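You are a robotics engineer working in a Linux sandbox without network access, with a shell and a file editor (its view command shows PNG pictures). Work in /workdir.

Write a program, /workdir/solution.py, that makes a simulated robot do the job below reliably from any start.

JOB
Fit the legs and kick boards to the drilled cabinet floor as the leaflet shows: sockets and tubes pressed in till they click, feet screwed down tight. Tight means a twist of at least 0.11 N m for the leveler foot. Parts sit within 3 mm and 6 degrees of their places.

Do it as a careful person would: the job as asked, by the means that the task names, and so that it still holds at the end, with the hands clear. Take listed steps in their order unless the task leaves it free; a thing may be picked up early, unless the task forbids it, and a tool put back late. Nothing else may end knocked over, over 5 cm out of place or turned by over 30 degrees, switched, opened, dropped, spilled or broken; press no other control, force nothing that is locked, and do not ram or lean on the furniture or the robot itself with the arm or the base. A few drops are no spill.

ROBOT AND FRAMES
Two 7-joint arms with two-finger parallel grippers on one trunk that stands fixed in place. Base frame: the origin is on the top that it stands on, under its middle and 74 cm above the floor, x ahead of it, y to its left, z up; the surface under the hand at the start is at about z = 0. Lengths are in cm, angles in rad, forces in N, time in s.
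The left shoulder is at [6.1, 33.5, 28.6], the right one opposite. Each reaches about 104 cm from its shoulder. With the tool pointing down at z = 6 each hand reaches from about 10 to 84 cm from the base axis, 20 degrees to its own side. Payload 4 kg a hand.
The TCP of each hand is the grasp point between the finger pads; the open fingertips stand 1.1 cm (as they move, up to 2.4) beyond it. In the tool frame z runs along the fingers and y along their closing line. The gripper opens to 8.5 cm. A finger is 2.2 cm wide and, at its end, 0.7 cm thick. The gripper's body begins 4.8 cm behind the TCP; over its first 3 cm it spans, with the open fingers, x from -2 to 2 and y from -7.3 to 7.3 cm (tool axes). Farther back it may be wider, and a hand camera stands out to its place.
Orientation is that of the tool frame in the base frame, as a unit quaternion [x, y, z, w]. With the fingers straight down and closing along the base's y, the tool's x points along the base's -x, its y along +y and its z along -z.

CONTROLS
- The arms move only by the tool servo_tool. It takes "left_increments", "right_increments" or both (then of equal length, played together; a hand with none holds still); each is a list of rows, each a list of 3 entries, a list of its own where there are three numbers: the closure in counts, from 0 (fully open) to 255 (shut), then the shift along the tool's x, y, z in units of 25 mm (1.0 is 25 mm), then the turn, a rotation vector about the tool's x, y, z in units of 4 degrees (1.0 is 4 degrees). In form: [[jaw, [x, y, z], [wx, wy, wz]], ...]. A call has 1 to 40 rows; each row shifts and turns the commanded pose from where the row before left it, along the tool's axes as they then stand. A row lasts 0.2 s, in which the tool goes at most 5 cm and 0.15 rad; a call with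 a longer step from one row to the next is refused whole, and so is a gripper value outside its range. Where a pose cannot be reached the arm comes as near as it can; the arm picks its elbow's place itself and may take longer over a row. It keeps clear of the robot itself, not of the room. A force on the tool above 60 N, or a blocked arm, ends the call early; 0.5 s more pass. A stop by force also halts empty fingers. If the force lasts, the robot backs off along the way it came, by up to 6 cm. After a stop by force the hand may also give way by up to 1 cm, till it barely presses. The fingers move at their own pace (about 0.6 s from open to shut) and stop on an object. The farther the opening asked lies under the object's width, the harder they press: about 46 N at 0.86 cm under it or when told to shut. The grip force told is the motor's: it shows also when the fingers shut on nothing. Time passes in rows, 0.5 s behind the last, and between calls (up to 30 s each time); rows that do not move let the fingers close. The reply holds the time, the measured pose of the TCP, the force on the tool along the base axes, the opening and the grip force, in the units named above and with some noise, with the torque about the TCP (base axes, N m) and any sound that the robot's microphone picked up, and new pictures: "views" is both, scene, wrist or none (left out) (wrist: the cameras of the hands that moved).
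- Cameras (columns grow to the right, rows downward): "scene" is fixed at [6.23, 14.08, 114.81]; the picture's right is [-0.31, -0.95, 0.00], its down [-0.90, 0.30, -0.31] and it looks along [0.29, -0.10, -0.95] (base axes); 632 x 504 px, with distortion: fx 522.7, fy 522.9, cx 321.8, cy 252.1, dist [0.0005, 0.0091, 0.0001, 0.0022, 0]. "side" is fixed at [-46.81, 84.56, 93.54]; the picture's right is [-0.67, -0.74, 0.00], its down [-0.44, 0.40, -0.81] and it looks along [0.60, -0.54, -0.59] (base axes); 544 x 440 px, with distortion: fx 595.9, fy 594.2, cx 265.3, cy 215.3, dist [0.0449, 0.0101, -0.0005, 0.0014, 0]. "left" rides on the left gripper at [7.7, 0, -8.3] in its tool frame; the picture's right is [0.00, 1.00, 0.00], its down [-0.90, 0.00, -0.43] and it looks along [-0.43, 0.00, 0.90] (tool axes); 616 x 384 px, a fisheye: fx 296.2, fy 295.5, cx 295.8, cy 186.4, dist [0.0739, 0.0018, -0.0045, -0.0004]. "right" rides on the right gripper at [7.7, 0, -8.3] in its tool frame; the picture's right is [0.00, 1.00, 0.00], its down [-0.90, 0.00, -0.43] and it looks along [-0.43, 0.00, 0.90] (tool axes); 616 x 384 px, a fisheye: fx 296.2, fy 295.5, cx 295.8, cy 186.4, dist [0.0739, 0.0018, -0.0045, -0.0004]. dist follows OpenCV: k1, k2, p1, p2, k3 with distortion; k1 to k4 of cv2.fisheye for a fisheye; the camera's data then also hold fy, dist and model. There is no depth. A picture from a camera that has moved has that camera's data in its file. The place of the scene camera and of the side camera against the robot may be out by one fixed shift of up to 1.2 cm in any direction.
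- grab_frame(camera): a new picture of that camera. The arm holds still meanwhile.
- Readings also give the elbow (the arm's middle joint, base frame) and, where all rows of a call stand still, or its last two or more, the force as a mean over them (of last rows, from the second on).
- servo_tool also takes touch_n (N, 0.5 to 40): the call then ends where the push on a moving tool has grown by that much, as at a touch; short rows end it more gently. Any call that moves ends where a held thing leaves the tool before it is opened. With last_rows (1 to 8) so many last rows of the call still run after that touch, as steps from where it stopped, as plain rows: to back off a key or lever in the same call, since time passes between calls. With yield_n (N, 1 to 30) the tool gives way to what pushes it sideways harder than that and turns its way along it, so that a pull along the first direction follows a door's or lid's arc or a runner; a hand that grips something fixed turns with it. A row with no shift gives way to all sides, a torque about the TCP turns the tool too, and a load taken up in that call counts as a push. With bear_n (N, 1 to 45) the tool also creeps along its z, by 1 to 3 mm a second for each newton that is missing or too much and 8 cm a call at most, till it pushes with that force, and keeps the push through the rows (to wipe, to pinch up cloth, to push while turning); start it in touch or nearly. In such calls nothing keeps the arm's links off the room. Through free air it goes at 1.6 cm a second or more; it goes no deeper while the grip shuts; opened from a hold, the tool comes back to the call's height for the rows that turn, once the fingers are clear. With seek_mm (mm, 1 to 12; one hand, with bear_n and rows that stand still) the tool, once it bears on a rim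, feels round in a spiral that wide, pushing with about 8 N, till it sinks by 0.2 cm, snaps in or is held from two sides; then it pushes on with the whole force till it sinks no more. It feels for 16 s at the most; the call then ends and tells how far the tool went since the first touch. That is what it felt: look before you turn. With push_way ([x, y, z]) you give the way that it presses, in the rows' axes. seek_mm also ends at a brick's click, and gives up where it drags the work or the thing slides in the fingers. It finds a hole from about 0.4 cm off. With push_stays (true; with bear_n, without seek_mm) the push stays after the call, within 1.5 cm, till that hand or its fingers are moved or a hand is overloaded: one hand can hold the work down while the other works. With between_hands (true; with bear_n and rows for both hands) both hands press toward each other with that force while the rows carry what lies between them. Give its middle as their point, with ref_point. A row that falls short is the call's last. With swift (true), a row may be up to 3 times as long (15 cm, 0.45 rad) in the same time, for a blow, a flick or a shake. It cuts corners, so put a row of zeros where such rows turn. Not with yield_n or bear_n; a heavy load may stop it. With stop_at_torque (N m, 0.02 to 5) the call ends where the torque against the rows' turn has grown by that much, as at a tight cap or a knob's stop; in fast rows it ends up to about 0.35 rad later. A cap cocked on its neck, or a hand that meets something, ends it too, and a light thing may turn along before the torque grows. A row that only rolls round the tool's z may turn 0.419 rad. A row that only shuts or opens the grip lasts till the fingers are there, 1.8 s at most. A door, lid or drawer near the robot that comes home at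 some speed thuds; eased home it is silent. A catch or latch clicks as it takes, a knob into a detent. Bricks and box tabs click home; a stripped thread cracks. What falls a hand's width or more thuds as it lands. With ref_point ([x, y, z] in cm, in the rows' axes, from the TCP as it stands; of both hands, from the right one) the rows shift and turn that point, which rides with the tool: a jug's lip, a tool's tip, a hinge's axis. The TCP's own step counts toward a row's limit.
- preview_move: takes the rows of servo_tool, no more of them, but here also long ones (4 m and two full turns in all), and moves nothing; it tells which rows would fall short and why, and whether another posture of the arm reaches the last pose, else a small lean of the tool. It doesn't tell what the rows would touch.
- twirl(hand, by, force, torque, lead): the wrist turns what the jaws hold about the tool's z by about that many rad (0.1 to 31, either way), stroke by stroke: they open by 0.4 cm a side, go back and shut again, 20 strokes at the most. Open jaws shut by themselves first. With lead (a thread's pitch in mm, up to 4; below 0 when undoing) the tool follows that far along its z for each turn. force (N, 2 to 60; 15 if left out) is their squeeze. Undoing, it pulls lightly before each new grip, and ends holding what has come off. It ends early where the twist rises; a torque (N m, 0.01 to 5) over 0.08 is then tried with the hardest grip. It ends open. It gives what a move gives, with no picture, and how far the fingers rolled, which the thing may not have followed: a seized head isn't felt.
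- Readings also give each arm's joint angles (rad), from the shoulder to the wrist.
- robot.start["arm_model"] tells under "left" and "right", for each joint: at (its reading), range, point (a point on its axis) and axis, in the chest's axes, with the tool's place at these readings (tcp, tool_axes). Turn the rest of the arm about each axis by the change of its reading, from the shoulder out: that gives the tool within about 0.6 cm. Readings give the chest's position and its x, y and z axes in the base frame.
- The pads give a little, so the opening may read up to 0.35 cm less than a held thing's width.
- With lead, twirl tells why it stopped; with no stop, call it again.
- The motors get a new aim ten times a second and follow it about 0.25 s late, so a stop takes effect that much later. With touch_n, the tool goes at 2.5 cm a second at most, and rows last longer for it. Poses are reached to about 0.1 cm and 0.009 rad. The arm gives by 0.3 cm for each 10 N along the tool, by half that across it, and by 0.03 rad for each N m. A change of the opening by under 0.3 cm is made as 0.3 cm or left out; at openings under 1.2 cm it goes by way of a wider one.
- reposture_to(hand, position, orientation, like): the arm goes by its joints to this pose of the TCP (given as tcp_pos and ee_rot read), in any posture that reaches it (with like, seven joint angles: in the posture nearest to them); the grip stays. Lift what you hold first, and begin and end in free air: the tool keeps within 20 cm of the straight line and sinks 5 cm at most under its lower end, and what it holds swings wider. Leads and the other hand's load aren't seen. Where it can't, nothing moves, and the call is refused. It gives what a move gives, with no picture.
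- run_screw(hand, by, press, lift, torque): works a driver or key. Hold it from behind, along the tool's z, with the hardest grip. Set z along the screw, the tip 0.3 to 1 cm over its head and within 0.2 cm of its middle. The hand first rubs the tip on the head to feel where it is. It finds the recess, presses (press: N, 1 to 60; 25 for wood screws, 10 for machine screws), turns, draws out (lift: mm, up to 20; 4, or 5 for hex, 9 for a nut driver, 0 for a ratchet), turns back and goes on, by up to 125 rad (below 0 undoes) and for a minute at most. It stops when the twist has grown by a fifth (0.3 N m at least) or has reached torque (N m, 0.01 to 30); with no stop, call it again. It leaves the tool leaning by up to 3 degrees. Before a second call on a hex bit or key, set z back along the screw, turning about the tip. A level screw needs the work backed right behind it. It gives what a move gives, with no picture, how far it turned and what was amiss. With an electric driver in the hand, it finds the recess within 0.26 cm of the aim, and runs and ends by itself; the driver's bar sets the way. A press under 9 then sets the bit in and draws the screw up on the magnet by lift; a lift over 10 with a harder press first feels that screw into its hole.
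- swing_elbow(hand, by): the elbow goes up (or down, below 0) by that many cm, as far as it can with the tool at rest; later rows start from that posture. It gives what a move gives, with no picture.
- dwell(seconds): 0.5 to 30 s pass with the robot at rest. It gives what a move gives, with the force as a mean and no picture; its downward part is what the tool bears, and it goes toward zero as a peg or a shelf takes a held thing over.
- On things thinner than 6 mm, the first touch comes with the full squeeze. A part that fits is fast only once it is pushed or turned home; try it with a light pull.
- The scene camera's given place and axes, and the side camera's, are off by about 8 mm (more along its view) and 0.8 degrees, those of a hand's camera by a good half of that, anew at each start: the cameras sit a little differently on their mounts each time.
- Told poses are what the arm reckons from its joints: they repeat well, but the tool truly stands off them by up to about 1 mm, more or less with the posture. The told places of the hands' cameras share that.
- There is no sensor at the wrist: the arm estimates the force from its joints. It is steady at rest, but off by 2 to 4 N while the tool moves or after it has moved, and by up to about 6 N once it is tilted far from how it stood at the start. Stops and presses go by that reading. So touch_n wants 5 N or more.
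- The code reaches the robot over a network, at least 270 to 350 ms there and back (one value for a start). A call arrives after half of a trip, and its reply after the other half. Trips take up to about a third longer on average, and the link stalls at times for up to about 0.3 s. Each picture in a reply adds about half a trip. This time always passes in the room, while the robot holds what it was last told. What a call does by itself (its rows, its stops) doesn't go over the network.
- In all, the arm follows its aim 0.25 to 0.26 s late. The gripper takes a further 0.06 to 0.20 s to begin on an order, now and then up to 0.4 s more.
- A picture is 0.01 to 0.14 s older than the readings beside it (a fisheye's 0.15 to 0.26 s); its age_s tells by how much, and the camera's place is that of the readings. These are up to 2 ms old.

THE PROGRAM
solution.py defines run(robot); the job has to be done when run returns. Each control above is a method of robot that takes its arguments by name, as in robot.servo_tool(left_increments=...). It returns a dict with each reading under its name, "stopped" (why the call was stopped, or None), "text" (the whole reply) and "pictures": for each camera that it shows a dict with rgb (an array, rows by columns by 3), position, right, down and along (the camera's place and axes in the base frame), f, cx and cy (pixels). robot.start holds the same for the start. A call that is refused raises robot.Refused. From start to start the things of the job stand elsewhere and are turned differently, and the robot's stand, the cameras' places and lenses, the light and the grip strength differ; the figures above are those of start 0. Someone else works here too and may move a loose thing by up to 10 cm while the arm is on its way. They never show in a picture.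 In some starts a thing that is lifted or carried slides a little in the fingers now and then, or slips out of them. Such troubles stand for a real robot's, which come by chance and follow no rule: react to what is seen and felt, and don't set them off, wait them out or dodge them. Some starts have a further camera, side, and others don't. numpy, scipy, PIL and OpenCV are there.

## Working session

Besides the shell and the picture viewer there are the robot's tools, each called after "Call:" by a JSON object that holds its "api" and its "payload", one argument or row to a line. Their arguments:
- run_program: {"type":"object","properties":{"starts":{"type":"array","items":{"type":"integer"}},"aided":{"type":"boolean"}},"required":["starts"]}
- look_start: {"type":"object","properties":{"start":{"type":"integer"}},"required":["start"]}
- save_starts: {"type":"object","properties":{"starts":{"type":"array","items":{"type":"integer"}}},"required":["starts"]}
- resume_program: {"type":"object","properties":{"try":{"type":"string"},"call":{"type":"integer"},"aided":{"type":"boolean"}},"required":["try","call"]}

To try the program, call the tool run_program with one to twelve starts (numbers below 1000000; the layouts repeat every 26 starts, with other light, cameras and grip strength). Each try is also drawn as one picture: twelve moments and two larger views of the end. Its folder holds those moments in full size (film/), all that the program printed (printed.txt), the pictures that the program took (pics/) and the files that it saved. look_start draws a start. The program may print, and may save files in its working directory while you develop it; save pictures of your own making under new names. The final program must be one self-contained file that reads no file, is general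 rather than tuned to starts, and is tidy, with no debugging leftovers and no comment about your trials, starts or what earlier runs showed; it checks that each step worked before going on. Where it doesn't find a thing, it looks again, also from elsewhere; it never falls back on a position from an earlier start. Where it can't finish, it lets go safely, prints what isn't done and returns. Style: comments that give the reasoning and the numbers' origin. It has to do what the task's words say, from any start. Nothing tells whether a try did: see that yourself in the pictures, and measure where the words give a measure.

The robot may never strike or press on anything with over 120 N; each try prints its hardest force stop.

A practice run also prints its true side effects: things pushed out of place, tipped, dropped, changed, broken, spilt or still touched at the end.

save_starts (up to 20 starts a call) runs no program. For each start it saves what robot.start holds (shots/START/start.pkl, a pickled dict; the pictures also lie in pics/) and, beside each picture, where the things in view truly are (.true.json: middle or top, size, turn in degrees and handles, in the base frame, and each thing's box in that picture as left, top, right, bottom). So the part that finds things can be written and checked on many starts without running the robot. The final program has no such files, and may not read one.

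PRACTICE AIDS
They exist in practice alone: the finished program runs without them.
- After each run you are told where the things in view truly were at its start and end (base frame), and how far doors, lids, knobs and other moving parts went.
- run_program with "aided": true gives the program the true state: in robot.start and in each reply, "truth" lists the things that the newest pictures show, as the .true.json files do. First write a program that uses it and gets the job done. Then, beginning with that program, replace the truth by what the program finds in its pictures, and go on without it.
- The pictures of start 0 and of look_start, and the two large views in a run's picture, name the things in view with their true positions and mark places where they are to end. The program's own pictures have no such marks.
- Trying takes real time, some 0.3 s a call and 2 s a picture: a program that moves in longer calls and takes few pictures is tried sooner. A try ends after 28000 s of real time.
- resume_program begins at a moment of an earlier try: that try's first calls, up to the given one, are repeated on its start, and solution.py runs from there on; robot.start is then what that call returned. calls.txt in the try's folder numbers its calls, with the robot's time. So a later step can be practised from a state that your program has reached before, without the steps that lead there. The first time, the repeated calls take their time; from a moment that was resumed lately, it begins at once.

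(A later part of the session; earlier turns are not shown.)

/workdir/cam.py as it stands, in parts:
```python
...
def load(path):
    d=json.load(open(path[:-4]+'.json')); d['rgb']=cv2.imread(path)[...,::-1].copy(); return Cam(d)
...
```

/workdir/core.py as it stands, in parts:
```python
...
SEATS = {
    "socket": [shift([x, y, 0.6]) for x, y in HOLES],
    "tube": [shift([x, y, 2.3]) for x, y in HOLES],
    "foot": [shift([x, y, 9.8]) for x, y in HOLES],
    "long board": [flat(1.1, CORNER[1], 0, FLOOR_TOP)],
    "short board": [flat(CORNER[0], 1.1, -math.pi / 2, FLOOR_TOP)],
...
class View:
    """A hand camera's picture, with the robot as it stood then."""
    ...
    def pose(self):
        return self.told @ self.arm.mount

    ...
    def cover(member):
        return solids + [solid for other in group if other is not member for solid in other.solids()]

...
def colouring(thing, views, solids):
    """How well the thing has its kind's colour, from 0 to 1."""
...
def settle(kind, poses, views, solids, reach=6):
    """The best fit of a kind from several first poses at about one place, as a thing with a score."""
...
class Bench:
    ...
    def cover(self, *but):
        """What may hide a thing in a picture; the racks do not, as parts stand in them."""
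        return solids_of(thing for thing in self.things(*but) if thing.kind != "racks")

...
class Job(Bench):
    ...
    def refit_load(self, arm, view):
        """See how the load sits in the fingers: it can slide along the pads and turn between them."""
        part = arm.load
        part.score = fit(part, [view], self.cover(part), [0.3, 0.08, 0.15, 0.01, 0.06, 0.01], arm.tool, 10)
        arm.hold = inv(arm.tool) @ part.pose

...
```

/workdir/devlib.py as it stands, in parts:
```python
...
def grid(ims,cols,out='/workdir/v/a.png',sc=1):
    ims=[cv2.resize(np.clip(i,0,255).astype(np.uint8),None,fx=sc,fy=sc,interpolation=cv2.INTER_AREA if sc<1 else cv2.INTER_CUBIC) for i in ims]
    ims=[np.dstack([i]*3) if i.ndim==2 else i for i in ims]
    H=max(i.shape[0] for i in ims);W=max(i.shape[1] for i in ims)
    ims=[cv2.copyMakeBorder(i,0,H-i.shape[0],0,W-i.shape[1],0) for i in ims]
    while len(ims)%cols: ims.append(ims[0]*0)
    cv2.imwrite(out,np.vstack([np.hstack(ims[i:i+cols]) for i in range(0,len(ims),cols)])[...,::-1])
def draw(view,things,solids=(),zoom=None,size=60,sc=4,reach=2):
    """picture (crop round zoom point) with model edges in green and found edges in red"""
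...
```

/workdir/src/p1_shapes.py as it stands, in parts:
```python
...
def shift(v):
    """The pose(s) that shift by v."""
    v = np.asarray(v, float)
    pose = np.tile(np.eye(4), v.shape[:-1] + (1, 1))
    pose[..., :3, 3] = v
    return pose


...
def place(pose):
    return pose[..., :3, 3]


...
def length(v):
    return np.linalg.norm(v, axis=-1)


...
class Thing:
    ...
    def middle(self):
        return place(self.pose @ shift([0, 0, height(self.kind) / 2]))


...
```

```bash
cd /workdir && sed -n '/checkpoint/,$p' runs/011_start0/log.txt | cut -c1-230 | sed -n '1,28p'; echo ...; grep -v '^ *#' runs/011_start0/log.txt | grep -v '>' | sed -n '19,60p' | cut -c1-200
```

```text
== checkpoint 25 socket t 77.3 cpu 17
> step socket
  > choose socket
    plan left cost 1.0 grip 0.0 [ 25.33 -22.6    2.31] -> [33.35 -7.43  2.7 ] seat z [-0.    0.06 -1.  ] [-0. -0. -1.] open 6.300000000000001 5.1
  > fetch 
    #26 94s L servo1  at [17.11 15.15 34.22] off [ 0.02  0.01 -0.02] [0.  0.2 0.3] F [ 0.6 -0.9 -1.1] T [-0.05  0.16 -0.14] w 6.32  
    #27 99s L repos  at [ 25.31 -22.75  11.35] off [0.02 0.02 0.02] [-0.  -0.  -0.2] F [-0.3 -1.3 -0.3] T [ 0.02 -0.01 -0.02] w 6.32  
    #28 look 8 left
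    part socket [ 25.25 -22.55   2.31] tilt 4.5 sc 0.55 ERR [-0.05  0.05  0.11] ttilt 4 moved [-0.07  0.05  0.01]
    #29 101s L servo2  at [ 25.27 -22.71   7.91] off [-0.02 -0.   -0.03] [ 0.1  0.1 -0.2] F [-0.6 -1.1  0. ] T [ 0.08 -0.03 -0.07] w 6.32  
    #30 102s L servo1  at [ 25.27 -22.7    7.92] off [-0.02 -0.01 -0.04] [ 0.1  0.1 -0.2] F [-0.7 -1.  -0.3] T [ 0.08 -0.03 -0.08] w 6.32  
    #31 103s L servo1  at [ 25.27 -22.69   7.8 ] off [-0.04 -0.04  0.03] [ 0.1  0.2 -0.3] F [-1.1 -1.  -0.1] T [ 0.04 -0.17 -0.06] w 6.32  
    #32 104s L servo1  at [ 25.27 -22.79   7.91] off [-0.05  0.04  0.  ] [-0.  -0.2 -0. ] F [-1.3 -0.6 -0.3] T [-0.08 -0.09 -0.09] w 6.32  
    #33 106s L servo1  at [ 25.24 -22.67   7.95] off [-0.04 -0.   -0.07] [ 0.1 -0.1 -0.2] F [ 0.3 -1.7  0.1] T [ 0.08 -0.09  0.05] w 6.32  
    #34 108s L servo7 {'touch_n': 8} at [ 25.22 -22.68   4.31] off [-0.02  0.01  0.07] [-0.1 -0.1 -0.2] F [ 1.1  0.7 -0.5] T [-0.2   0.27 -0.04] w 6.32  
    #35 110s L servo1  at [ 25.22 -22.69   4.38] off [-0.02  0.02 -0.  ] [ 0.1 -0.1 -0.2] F [ 1.   0.8 -0.2] T [-0.25  0.28 -0.07] w 3.8  
    #36 111s L servo4  at [ 25.22 -22.66  11.38] off [-0.02 -0.01 -0.  ] [ 0.1 -0.1 -0.2] F [-0.2 -1.8 -0.6] T [ 0.09  0.06 -0.1 ] w 3.8  
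  > insert 
    #37 114s L repos  at [33.39 -7.42  8.02] off [-0.04 -0.01 -0.05] [ 0.2  0.1 -0.1] F [ 0.1 -0.5  0.6] T [ 0.01 -0.02 -0.03] w 3.8  
    #38 look 9 left
    load socket [33.36 -7.4   5.93] tilt 0.4 sc 0.55 ERR [-0.04  0.1   0.03] ttilt 1 change [-0.02  0.05  0.02] [ 0.1 -0.3  0. ]
    floor 0.90 floor [26.22  2.49  0.82] tilt 0.1 sc 0.00 ERR [ 0.02  0.09 -0.08] ttilt 0 dyaw -0.3 change [-0.    0.15 -0.08] [-0.09 -0.03 -0.08]
    #39 116s L servo2  at [33.38 -7.3   6.47] off [-0.    0.   -0.04] [0.1 0.  0. ] F [0.9 0.5 0.7] T [-0.13  0.22 -0.01] w 3.8  
    #40 118s L servo1  at [33.39 -7.29  6.34] off [-0.02 -0.01  0.05] [0.1 0.  0. ] F [1.7 0.5 1. ] T [-0.14  0.36 -0.05] w 3.8  
    #41 119s L servo1  at [33.4  -7.32  6.46] off [-0.04  0.02  0.02] [0.2 0.  0. ] F [1.9 0.8 0.7] T [-0.18  0.41 -0.14] w 3.8  
    #42 120s L servo1  at [33.4  -7.31  6.45] off [-0.06  0.03  0.  ] [0.3 0.  0. ] F [1.8 0.7 0.7] T [-0.16  0.42 -0.12] w 3.8  
    #43 124s L servo14 {'touch_n': 6} at [33.35 -7.34  4.99] off [-0.01  0.06 -0.54] [0.3 0.  0. ] F [ 0.9 -1.1  1.2] T [ 0.07  0.09 -0.01] w 3.8 stopped in row 14 (left hand): the force on the tool changed by as much as was asked
    #44 125s L servo5 {'bear_n': 35} at [33.36 -7.39  4.62] off [-0.01  0.05  0.37] [ 0.1  0.1 -0. ] F [-4.6  6.8 33.5] T [0.26 0.29 0.04] w 3.8  heard: snap
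...
  tube [ 53.84 -31.47   4.47] tilt 0.5 sc 0.64 ERR [ 0.04 -0.07 -0.13] ttilt 0
== checkpoint 25 socket t 77.3 cpu 17
    part socket [ 25.25 -22.55   2.31] tilt 4.5 sc 0.55 ERR [-0.05  0.05  0.11] ttilt 4 moved [-0.07  0.05  0.01]
    load socket [33.36 -7.4   5.93] tilt 0.4 sc 0.55 ERR [-0.04  0.1   0.03] ttilt 1 change [-0.02  0.05  0.02] [ 0.1 -0.3  0. ]
    floor 0.90 floor [26.22  2.49  0.82] tilt 0.1 sc 0.00 ERR [ 0.02  0.09 -0.08] ttilt 0 dyaw -0.3 change [-0.    0.15 -0.08] [-0.09 -0.03 -0.08]
    floor 0.87 floor [26.22  2.5   0.81] tilt 0.1 sc 0.00 ERR [ 0.02  0.1  -0.09] ttilt 0 dyaw -0.3 change [ 0.    0.01 -0.01] [-0.04 -0.   -0.03]
== checkpoint 47 socket t 128.8 cpu 18
    part socket [ 41.83 -19.44   2.32] tilt 0.7 sc 0.63 ERR [0.03 0.06 0.02] ttilt 0 moved [0.02 0.13 0.03]
    load socket [18.3  -6.71  5.85] tilt 0.3 sc 0.60 ERR [-0.    0.09  0.05] ttilt 1 change [-0.    0.06 -0.  ] [-0.1 -0.5  0. ]
    floor 0.84 floor [26.23  2.51  0.83] tilt 0.0 sc 0.00 ERR [ 0.03  0.11 -0.07] ttilt 0 dyaw -0.2 change [0.01 0.01 0.02] [0.14 0.06 0.05]
    floor 0.89 floor [26.16  2.52  0.83] tilt 0.1 sc 0.00 ERR [-0.04  0.12 -0.07] ttilt 0 dyaw -0.4 change [-0.06  0.01 -0.  ] [-0.11 -0.05 -0.15]
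== checkpoint 69 socket t 164.5 cpu 19
    part socket [ 50.52 -19.51   2.36] tilt 0.9 sc 0.59 ERR [ 0.12 -0.01  0.06] ttilt 0 moved [0.12 0.04 0.04]
    load socket [34.17 11.7   5.83] tilt 0.7 sc 0.51 ERR [ 0.07 -0.    0.03] ttilt 1 change [-0.01  0.16  0.01] [-0.1 -0.4 -0. ]
    floor 0.87 floor [26.28  2.48  0.93] tilt 0.1 sc 0.00 ERR [0.08 0.08 0.03] ttilt 0 dyaw -0.3 change [ 0.11 -0.04  0.11] [-0.05  0.03  0.06]
    floor 0.89 floor [26.25  2.41  0.93] tilt 0.2 sc 0.00 ERR [0.15 0.01 0.03] ttilt 0 dyaw -0.3 change [-0.03 -0.08  0.  ] [-0.01 -0.01  0.03]
== checkpoint 94 socket t 210.1 cpu 20
    part socket [ 35.84 -42.65   2.2 ] tilt 1.2 sc 0.58 ERR [ 0.14 -0.05  0.1 ] ttilt 0 moved [ 0.11 -0.02 -0.03]
    load socket [19.24 12.15  5.79] tilt 0.8 sc 0.52 ERR [ 0.14  0.05 -0.01] ttilt 1 change [-0.07  0.11  0.05] [ 0.1 -0.5 -0. ]
    floor 0.78 floor [26.23  2.42  0.94] tilt 0.0 sc 0.00 ERR [0.13 0.02 0.04] ttilt 0 dyaw -0.3 change [-0.01  0.01  0.01] [0.16 0.02 0.05]
    floor 0.72 floor [26.2   2.38  0.92] tilt 0.1 sc 0.00 ERR [ 0.1  -0.02  0.02] ttilt 0 dyaw -0.2 change [-0.04 -0.04 -0.02] [-0.14  0.03  0.07]
== checkpoint 113 tube t 245.0 cpu 20
    !! SETBACK a tube is not where it was
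Traceback (most recent call last):
  File "/workdir/dev.py", line 88, in main
    job=Job(p); (then or Job.run)(job)
                ~~~~~~~~~~~~~~~~~^^^^^
  File "/workdir/core.py", line 1353, in run
    self.assemble()
    ~~~~~~~~~~~~~^^
  File "/workdir/core.py", line 1360, in assemble
    self.step(kind)
    ~~~~~~~~~^^^^^^
  File "/workdir/dev.py", line 37, in g
    r=f(self,*a,**k)
  File "/workdir/core.py", line 1365, in step
    self.check_ends(tube)
    ~~~~~~~~~~~~~~~^^^^^^
  File "/workdir/dev.py", line 37, in g
    r=f(self,*a,**k)
  File "/workdir/core.py", line 1321, in check_ends
    raise Setback("a tube is not where it was")
```

```bash
cd /workdir && sed -n '/checkpoint [0-9]* tube/,/Traceback/p' runs/011_start2/log.txt | cut -c1-230;  sed -n '/checkpoint [0-9]* tube/,/Traceback/p' runs/011_start9/log.txt | grep -v '^ *#[0-9]* [0-9]'| cut -c1-230
```

```text
== checkpoint 109 tube t 225.3 cpu 23
> step tube
  > check_ends tube
    #110 229s R repos  at [28.48 -5.48 17.21] off [-0.03 -0.03 -0.02] [-0.1 -0.  -0.3] F [-0.2 -1.4 -2.2] T [0.01 0.21 0.14] w 5.08  
    #111 230s R repos  at [28.45 -5.52 11.19] off [ 0.    0.01 -0.  ] [ 0.1  0.1 -0.2] F [-1.7  0.4 -0.3] T [-0.23  0.    0.19] w 5.08  
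    #112 look 20 right
    part tube [ 36.56 -13.27   1.26] tilt 89.2 sc 0.50 ERR [ 0.06 -0.17 -0.14] ttilt 90 moved [ 0.17 -0.2  -0.06]
    ends 0.73 [-0.72  0.69  0.01]
  > check_ends tube
    #113 234s R repos  at [ 36.67 -10.43  11.19] off [-0.03  0.01 -0.02] [-0.1 -0.3 -0.2] F [-4.   0.2 -0.8] T [-0.03 -0.44  0.12] w 5.08  
    #114 look 21 right
    part tube [ 26.65 -14.2    1.43] tilt 90.2 sc 0.45 ERR [0.15 0.1  0.03] ttilt 90 moved [0.24 0.1  0.12]
    ends -0.02 [-0.93 -0.36  0.  ]
  > check_ends tube
    #115 238s R repos  at [ 30.1 -34.   17. ] off [-0.03  0.04  0.03] [-0.   0.   0.1] F [-0.9  0.2 -1.2] T [-0.16  0.02  0.09] w 5.08  
    #116 239s R repos  at [ 30.1  -33.95  11.04] off [-0.03 -0.01 -0.01] [ 0.2 -0.2  0. ] F [-0.6  0.5  0.4] T [-0.12 -0.06  0.07] w 5.08  
    #117 look 22 right
    part tube [ 21.94 -41.4    1.26] tilt 90.6 sc 0.45 ERR [-0.16 -0.   -0.14] ttilt 90 moved [-0.08 -0.01  0.01]
    ends 0.50 [ 0.73  0.68 -0.01]
  > choose tube
    plan left cost 1.3 grip 0.0 [ 33.11 -27.51   4.52] -> [46.58 14.99  6.92] seat z [-0.01 -0.01 -1.  ] [ 0. -0. -1.] open 5.4 4.199999999999999
  > fetch 
    #118 242s L servo1  at [24.67 56.29 43.41] off [-0.    0.01 -0.01] [-0.2 -0.1  0.2] F [0.9 0.4 0.4] T [-0.12  0.1   0.07] w 5.36  
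    #119 246s R repos  at [ 24.57 -56.27  43.45] off [ 0.08  0.   -0.04] [0.3 0.1 0.1] F [-0.9 -1.  -1.6] T [0.03 0.08 0.13] w 5.08  
    #120 249s L repos  at [56.7  26.32 34.42] off [-0.    0.07  0.03] [ 0.1 -0.1 -0.1] F [0.6 1.5 0.6] T [-0.33 -0.01  0.01] w 5.36  
    #121 253s L repos  at [ 33.08 -27.47  14.47] off [ 0.07 -0.01  0.01] [-0.1  0.1 -0.4] F [2.2 1.6 0.2] T [-0.3   0.44 -0.04] w 5.36  
    #122 look 23 left
    part tube [ 33.16 -27.67   4.65] tilt 2.9 sc 0.49 ERR [-0.04 -0.17  0.05] ttilt 0 moved [ 0.05 -0.16  0.12]
    #123 255s L servo2  at [ 33.26 -27.58  11.05] off [ 0.03 -0.02  0.05] [-0.1  0.2  0.2] F [ 1.  -0.1 -0.2] T [ 0.03 -0.04  0.02] w 5.36  
    #124 256s L servo1  at [ 33.28 -27.59  11.13] off [ 0.01 -0.01 -0.03] [-0.1  0.3  0.2] F [ 0.5 -0.1 -0.8] T [ 0.01 -0.12  0.04] w 5.36  
    #125 257s L servo1  at [ 33.29 -27.61  11.12] off [ 0.02  0.   -0.05] [-0.1  0.1 -0. ] F [0.8 0.8 0.7] T [-0.04  0.01  0.  ] w 5.36  
    #126 258s L servo1  at [ 33.3  -27.56  11.01] off [ 0.01 -0.04  0.04] [ 0.1 -0.1 -0.1] F [1.3 1.8 0.2] T [-0.29  0.1   0.12] w 5.36  
    #127 259s L servo1  at [ 33.35 -27.67  11.1 ] off [-0.05  0.03  0.04] [-0.1 -0.1 -0.1] F [0.6 0.9 0. ] T [-0.27  0.06  0.04] w 5.36  
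    #128 261s L servo7 {'touch_n': 8} at [ 33.29 -27.59   7.58] off [ 0.01 -0.05  0.06] [-0.1  0.  -0.1] F [1.9 1.7 0.1] T [-0.21  0.31  0.07] w 5.36  
    #129 263s L servo1  at [ 33.29 -27.59   7.63] off [ 0.01 -0.05  0.01] [-0.1  0.  -0.1] F [1.6 1.4 0.1] T [-0.16  0.26  0.09] w 2.8  
    #130 265s L servo4  at [ 33.3  -27.57  14.62] off [ 0.   -0.07  0.02] [-0.1 -0.1 -0.1] F [1.1 1.  0. ] T [-0.04  0.01 -0.01] w 2.8  
  > insert 
    #131 272s L repos  at [46.63 14.99 14.39] off [-0.05  0.01 -0.01] [ 0.1 -0.1 -0.1] F [ 1.1  1.3 -0.3] T [-0.21  0.   -0.1 ] w 2.8  
    #132 look 24 left
    load tube [46.79 14.74 11.43] tilt 1.1 sc 0.48 ERR [-0.01 -0.06  0.13] ttilt 3 change [ 0.24  0.04 -0.03] [-0.2  1.2  0. ]
    floor 0.88 floor [36.8   7.92  0.84] tilt 0.1 sc 0.00 ERR [-0.1   0.12 -0.06] ttilt 0 dyaw -0.3 change [-0.01  0.06 -0.13] [ 0.04  0.11 -0.19]
    #133 274s L servo2  at [46.42 15.25 12.72] off [ 0.06 -0.03  0.02] [0.  0.2 0. ] F [ 1.8 -1.1  0.6] T [0.25 0.25 0.04] w 2.8  
    #134 275s L servo1  at [46.55 15.16 12.79] off [-0.    0.03 -0.03] [ 0.1  0.2 -0. ] F [ 2.3 -0.3 -0.3] T [ 0.15  0.35 -0.06] w 2.8  
    #135 276s L servo1  at [46.46 15.28 12.75] off [ 0.02 -0.03 -0.04] [ 0.2  0.2 -0. ] F [ 1.9 -0.5 -1.3] T [ 0.17  0.23 -0.11] w 2.8  
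    #136 277s L servo1  at [46.53 15.21 12.66] off [-0.03 -0.02  0.04] [-0.1 -0.1 -0. ] F [ 1.1 -0.1 -2.3] T [-0.01  0.15 -0.01] w 2.8  
    #137 282s L servo22 {'touch_n': 6} at [46.5  15.18 10.14] off [ 0.    0.01 -0.74] [-0.1 -0.  -0. ] F [ 2.3 -0.7  0.2] T [-0.07  0.32  0.09] w 2.8 stopped in row 20 (left hand): the force on the tool changed by as much as was a
    #138 284s L servo5 {'bear_n': 35} at [46.62 15.07  9.97] off [-0.12  0.11  0.17] [ 0.  -0.   0.2] F [-5.3  1.2 33.2] T [0.11 0.6  0.05] w 2.8  heard: snap
    #139 285s L servo1  at [46.61 15.06  9.96] off [0.01 0.01 0.01] [ 0.  0. -0.] F [ 2.4 -0.4 -1.6] T [0.06 0.37 0.05] w 4.24  
    #140 287s L servo4  at [46.49 15.19 15.31] off [ 0.13 -0.12  1.66] [ 0.2  0.1 -0. ] F [1.8 0.7 0.2] T [-0.23  0.39 -0.03] w 4.24  
    #141 look 25 left
    floor 0.88 floor [36.72  7.94  0.82] tilt 0.2 sc 0.00 ERR [-0.18  0.04 -0.08] ttilt 0 dyaw -0.1 change [-0.08  0.02 -0.02] [0.04 0.05 0.18]
== checkpoint 141 tube t 286.8 cpu 25
> step tube
  > choose tube
    plan left cost 3.4 grip 0.5 [ 36.56 -13.27   1.26] -> [45.95  0.08  6.74] seat z [ 0.35 -0.34 -0.87] [ 0.46  0.73 -0.5 ] open 5.4 4.199999999999999
  > fetch 
    #142 289s L servo1  at [46.48 15.19 15.22] off [0.01 0.   0.09] [-0.2 -0.1  0. ] F [2.1 1.1 0.5] T [-0.23  0.44 -0.04] w 5.45  
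    #143 293s L repos  at [ 48.79 -10.25  44.89] off [-0.02  0.01 -0.03] [-0.  -0.1 -0.1] F [-2.1  0.3  1. ] T [0.04 0.12 0.11] w 5.45  
    #144 297s L repos  at [ 35.27 -12.09   9.71] off [ 0.07 -0.02  0.05] [ 0.  -0.1 -0.1] F [0.6 0.1 0.5] T [-0.1   0.01  0.03] w 5.45  
    #145 look 26 left
    part tube [ 36.44 -13.14   1.25] tilt 92.3 sc 0.76 ERR [-0.06 -0.04 -0.15] ttilt 90 moved [-0.12  0.14 -0.01]
    #146 299s L servo2  at [ 35.14 -11.91   6.12] off [ 0.03 -0.01  0.04] [-0.3 -0.1 -0.2] F [-0.4  2.4  1. ] T [-0.14 -0.11 -0.04] w 5.45  
    #147 300s L servo1  at [ 35.2  -11.88   6.19] off [-0.03 -0.04 -0.03] [-0.2 -0.  -0.3] F [-0.4  2.3  0.9] T [-0.15 -0.11 -0.04] w 5.45  
    #148 301s L servo1  at [ 35.16 -11.96   6.09] off [-0.03  0.    0.04] [-0.2  0.2  0. ] F [-0.3  1.9 -0.2] T [-0.19  0.02 -0.02] w 5.45  
    #149 302s L servo1  at [ 35.18 -11.93   6.23] off [-0.04  0.02 -0.03] [ 0.3  0.2 -0.1] F [-1.4  1.8 -1. ] T [-0.28 -0.18  0.08] w 5.45  
    #150 303s L servo1  at [ 35.12 -11.91   6.16] off [ 0.    0.01 -0.03] [ 0.1  0.1 -0.4] F [-1.   1.5 -1.1] T [-0.31 -0.09  0.04] w 5.45  
    #151 305s L servo7 {'touch_n': 8} at [ 35.11 -11.88   2.68] off [ 0.01 -0.02 -0.05] [0.1 0.1 0.1] F [0.8 2.3 1.7] T [-0.24  0.28 -0.04] w 5.45  
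    #152 307s L servo1  at [ 35.16 -11.93   2.71] off [-0.04  0.03 -0.08] [0.1 0.1 0.1] F [-0.2  2.1  0.9] T [-0.19  0.02 -0.12] w 2.8  
    #153 308s L servo4  at [ 35.13 -11.92   9.74] off [-0.01  0.02 -0.11] [0.1 0.  0.3] F [-1.   0.9 -0.2] T [-0.06 -0.23 -0.14] w 2.8  
  > insert 
    REFUSED reposture_to it found no way there; nothing moved
    !! SETBACK the left arm refuses a move: it found no way there; nothing moved
Traceback (most recent call last):
== checkpoint 116 tube t 256.2 cpu 22
> step tube
  > check_ends tube
    #119 look 20 right
    part tube [ 35.57 -29.74   1.39] tilt 89.6 sc 0.61 ERR [ 0.07 -0.04 -0.01] ttilt 90 moved [ 0.11 -0.01  0.01]
    ends -0.06 [-0.99  0.13  0.01]
  > check_ends tube
    #121 look 21 right
    part tube [ 49.43 -26.23   1.46] tilt 90.4 sc 0.39 ERR [0.23 0.07 0.06] ttilt 90 moved [0.24 0.14 0.04]
    ends -0.07 [-0.77 -0.64  0.01]
  > choose tube
    plan right cost 0.6 grip 0.0 [ 45.35 -12.52   4.48] -> [41.34 13.4   7.01] seat z [-0.    0.01 -1.  ] [-0. -0. -1.] open 5.4 4.199999999999999
  > fetch 
    #125 look 22 right
    part tube [ 45.47 -12.73   4.53] tilt 0.8 sc 0.48 ERR [ 0.07 -0.23 -0.07] ttilt 0 moved [ 0.13 -0.21  0.05]
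  > insert 
    #135 look 23 right
    load tube [41.43 13.59 11.51] tilt 0.4 sc 0.59 ERR [ 0.03 -0.01  0.01] ttilt 0 change [ 0.13  0.06 -0.02] [-0.3 -0.1  0. ]
    floor 0.80 floor [32.2  21.33  0.97] tilt 0.0 sc 0.00 ERR [-0.   -0.07  0.07] ttilt 0 dyaw 0.3 change [ 0.07  0.09 -0.09] [0.04 0.   0.02]
    #144 look 24 right
    floor 0.80 floor [32.2  21.32  0.94] tilt 0.2 sc 0.00 ERR [ 0.   -0.08  0.04] ttilt 0 dyaw 0.3 change [ 0.   -0.01 -0.02] [-0.05  0.16  0.04]
== checkpoint 144 tube t 306.0 cpu 23
> step tube
  > choose tube
    plan right cost 1.0 grip 0.0 [28.65 -8.57  4.53] -> [23.   29.18  6.91] seat z [-0.    0.01 -1.  ] [-0. -0. -1.] open 5.4 4.199999999999999
  > fetch 
    #148 look 25 right
    part tube [28.65 -8.57  4.53] tilt 0.4 sc 0.27 ERR [-0.05 -0.07 -0.07] ttilt 0 moved [0. 0. 0.]
    !! SETBACK a tube is not where it was
Traceback (most recent call last):
```

```bash
cd /workdir && cat >> devlib.py <<'E'
def load_look(run,i):
    """-> job (state just before the fit), view, truth"""
    import os
    d=glob.glob(f'/workdir/runs/{run}*')[0] if not os.path.isdir(f'/workdir/runs/{run}') else f'/workdir/runs/{run}'
    L=pickle.load(open(f'{d}/look{i:03d}.pkl','rb')); job=pickle.loads(L['state'])
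    for p in job.parts:
        if p.seat is not None: p.seat=min(SEATS[p.kind],key=lambda s:length(place(s)-place(p.seat)))
    pic=dict(L['picture'],rgb=cv2.imread(f'{d}/look{i:03d}.png')[...,::-1])
    arm=[a for a in job.arms if a.side==L['side']][0]
    return job,View(pic,arm,job.arms),L['truth']
def nearest(job,xy,kind=None): return min([p for p in job.parts if kind in (None,p.kind)],key=lambda p:length(p.middle()[:2]-xy))
E
cat > /tmp/a.py <<'E'
from devlib import *
ims=[]
for run,i,xy in (('011_start9',25,(28.6,-8.6)),('011_start9',22,(45.4,-12.5)),('011_start2',23,(33,-27.5)),('011_start2',20,(36.5,-13)),('011_start2',21,(26.6,-14)),('011_start2',22,(22,-41)),('011_start0',8,(25,-22.6)),('011_start0',9,None),('011_start2',24,None)):
    job,v,T=load_look(run,i)
    if xy: p=nearest(job,xy); p=settle(p.kind,[p.pose],[v],job.cover(p),8); c=job.cover(nearest(job,xy))
    else: p=v.arm.load; job.refit_load(v.arm,v); c=job.cover(p)
    print(p.score,colouring(p,[v],c))
    ims.append(draw(v,[p],c,p.middle(),*((85,3) if xy else (128,2))))
grid(ims,3)
E
python3 /tmp/a.py; grep -A3 "heard: snap" runs/011_start0/log.txt | cut -c1-150 | grep servo4
```

```text
0.27381720255853476 0.40854123
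0.48103974465884247 0.8201256
0.49351882715239564 0.8362316
0.5014997223048221 0.9175009
0.44973762447938587 0.93117064
0.4453086451337474 0.9667937
0.5480243741690436 0.99990696
0.5452765183980017 0.95367783
0.4848564536858548 0.9974748
    #46 129s L servo4  at [33.3  -7.33  9.94] off [ 0.06 -0.06  1.68] [-0.4  0.1 -0.1] F [-0.2 -3.  -3. ] T [ 0.33  0.02 -0.12] w 5.08  
    #68 164s L servo4  at [18.43 -6.65 10.36] off [-0.04 -0.08  1.44] [ 0.1  0.1 -0. ] F [ 1.3 -0.4  0.1] T [-0.16  0.25 -0.17] w 5.08  
    #93 210s R servo4  at [34.04 11.7   9.19] off [-0.01  0.03  2.43] [-0.   0.2 -0.2] F [ 0.7  0.8 -1.8] T [-0.11  0.05 -0.13] w 5.08  
    #112 245s R servo4  at [18.99 12.16 10.15] off [0.   0.1  1.68] [-0.3  0.1  0.4] F [ 0.4  0.6 -1.4] T [-0.17  0.13 -0.02] w 5.08  
```

View /workdir/v/a.png

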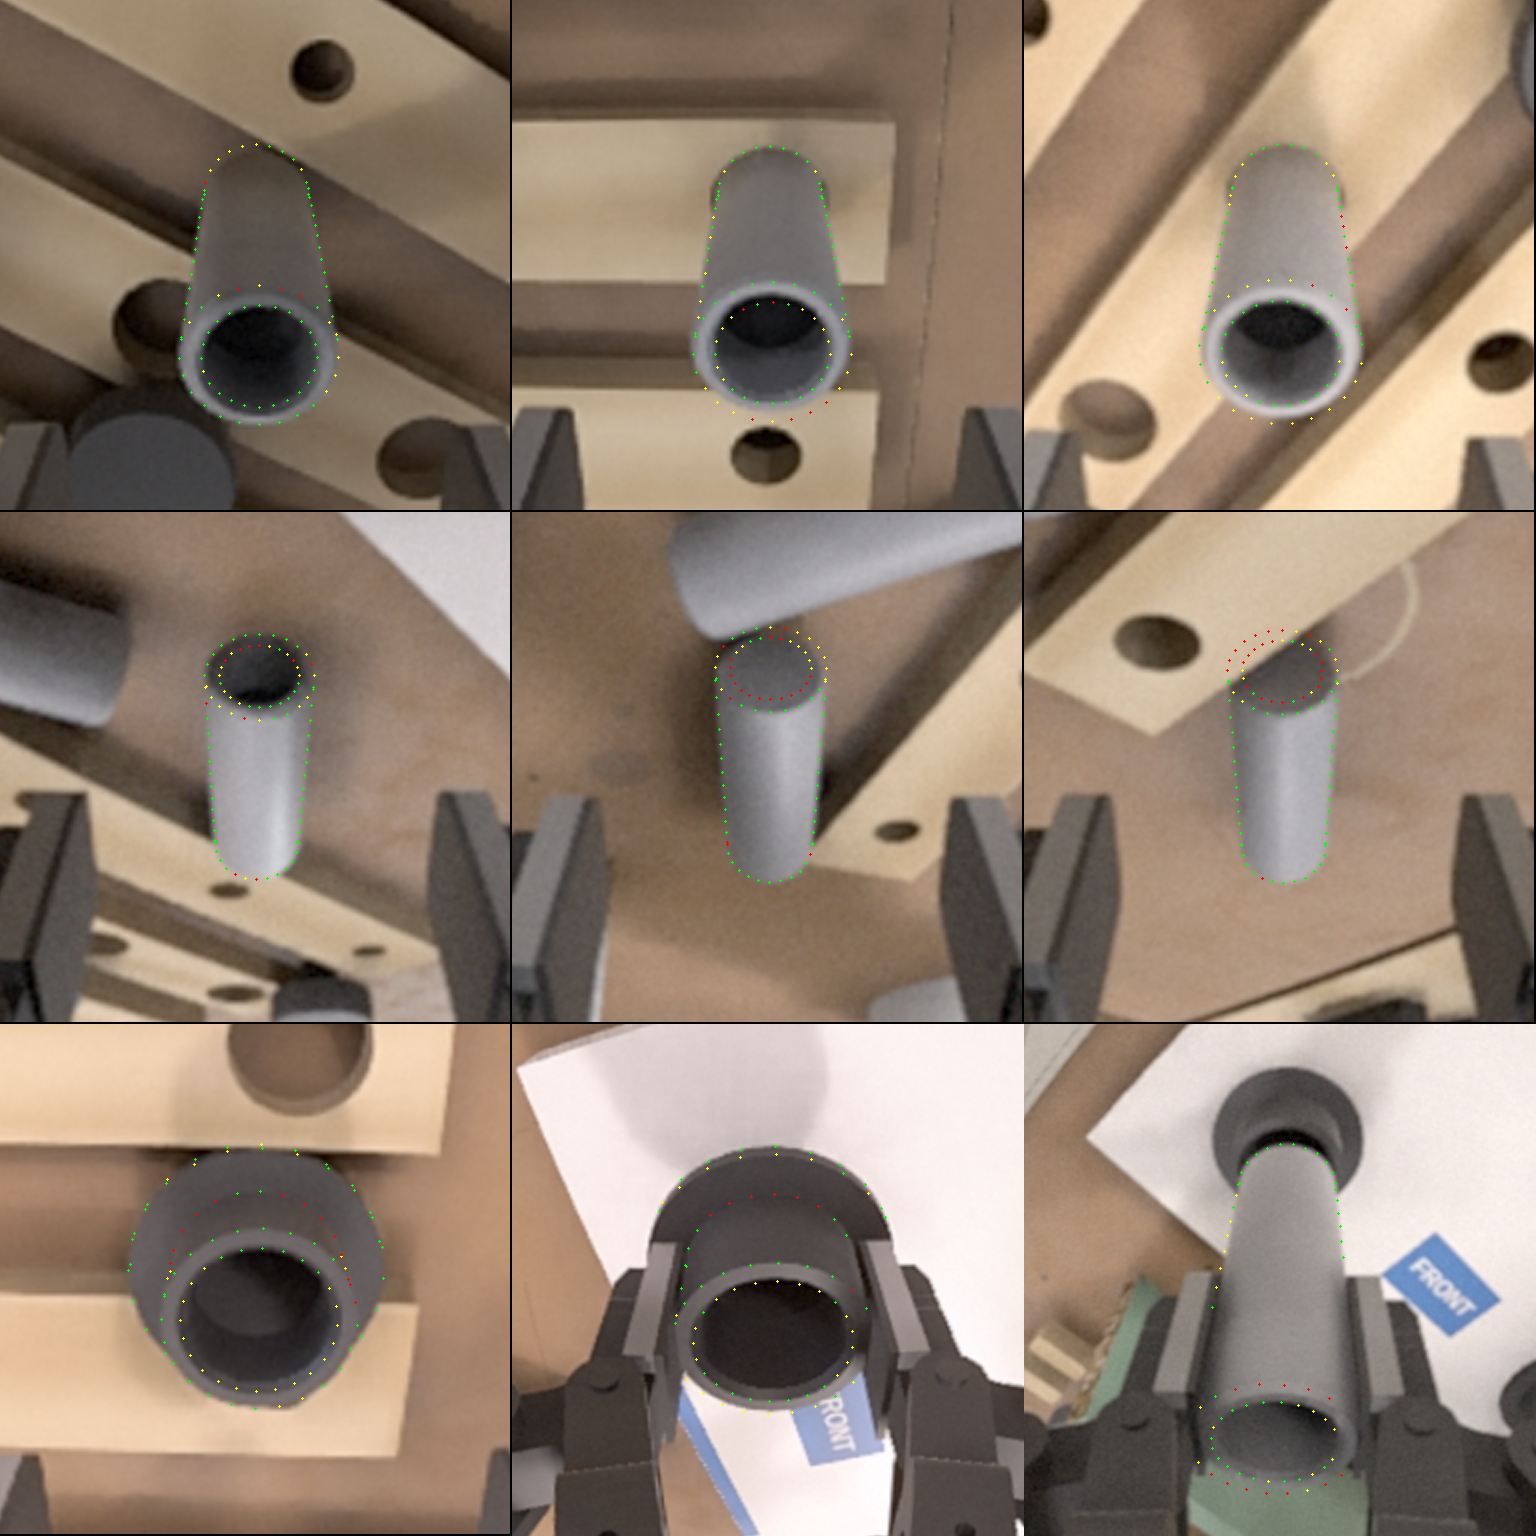

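```bash
cd /workdir && cat > /tmp/a.py <<'E'
from devlib import *
ims=[]
for run,i,xy in (('011_start9',22,(45.4,-12.5)),('011_start2',23,(33,-27.5)),('011_start2',24,None),('011_start9',23,None),('011_start2',20,(36.5,-13)),('011_start2',26,(36.5,-13))):
    job,v,T=load_look(run,i)
    p=nearest(job,xy) if xy else v.arm.load
    if xy: p=settle(p.kind,[p.pose],[v],[],8)
    ims.append(draw(v,[],[],place(p.pose@shift([0,0,8.6 if i!=26 else 8])),50,5))
grid(ims,3)
E
python3 /tmp/a.py
```

```text
(no output)
```

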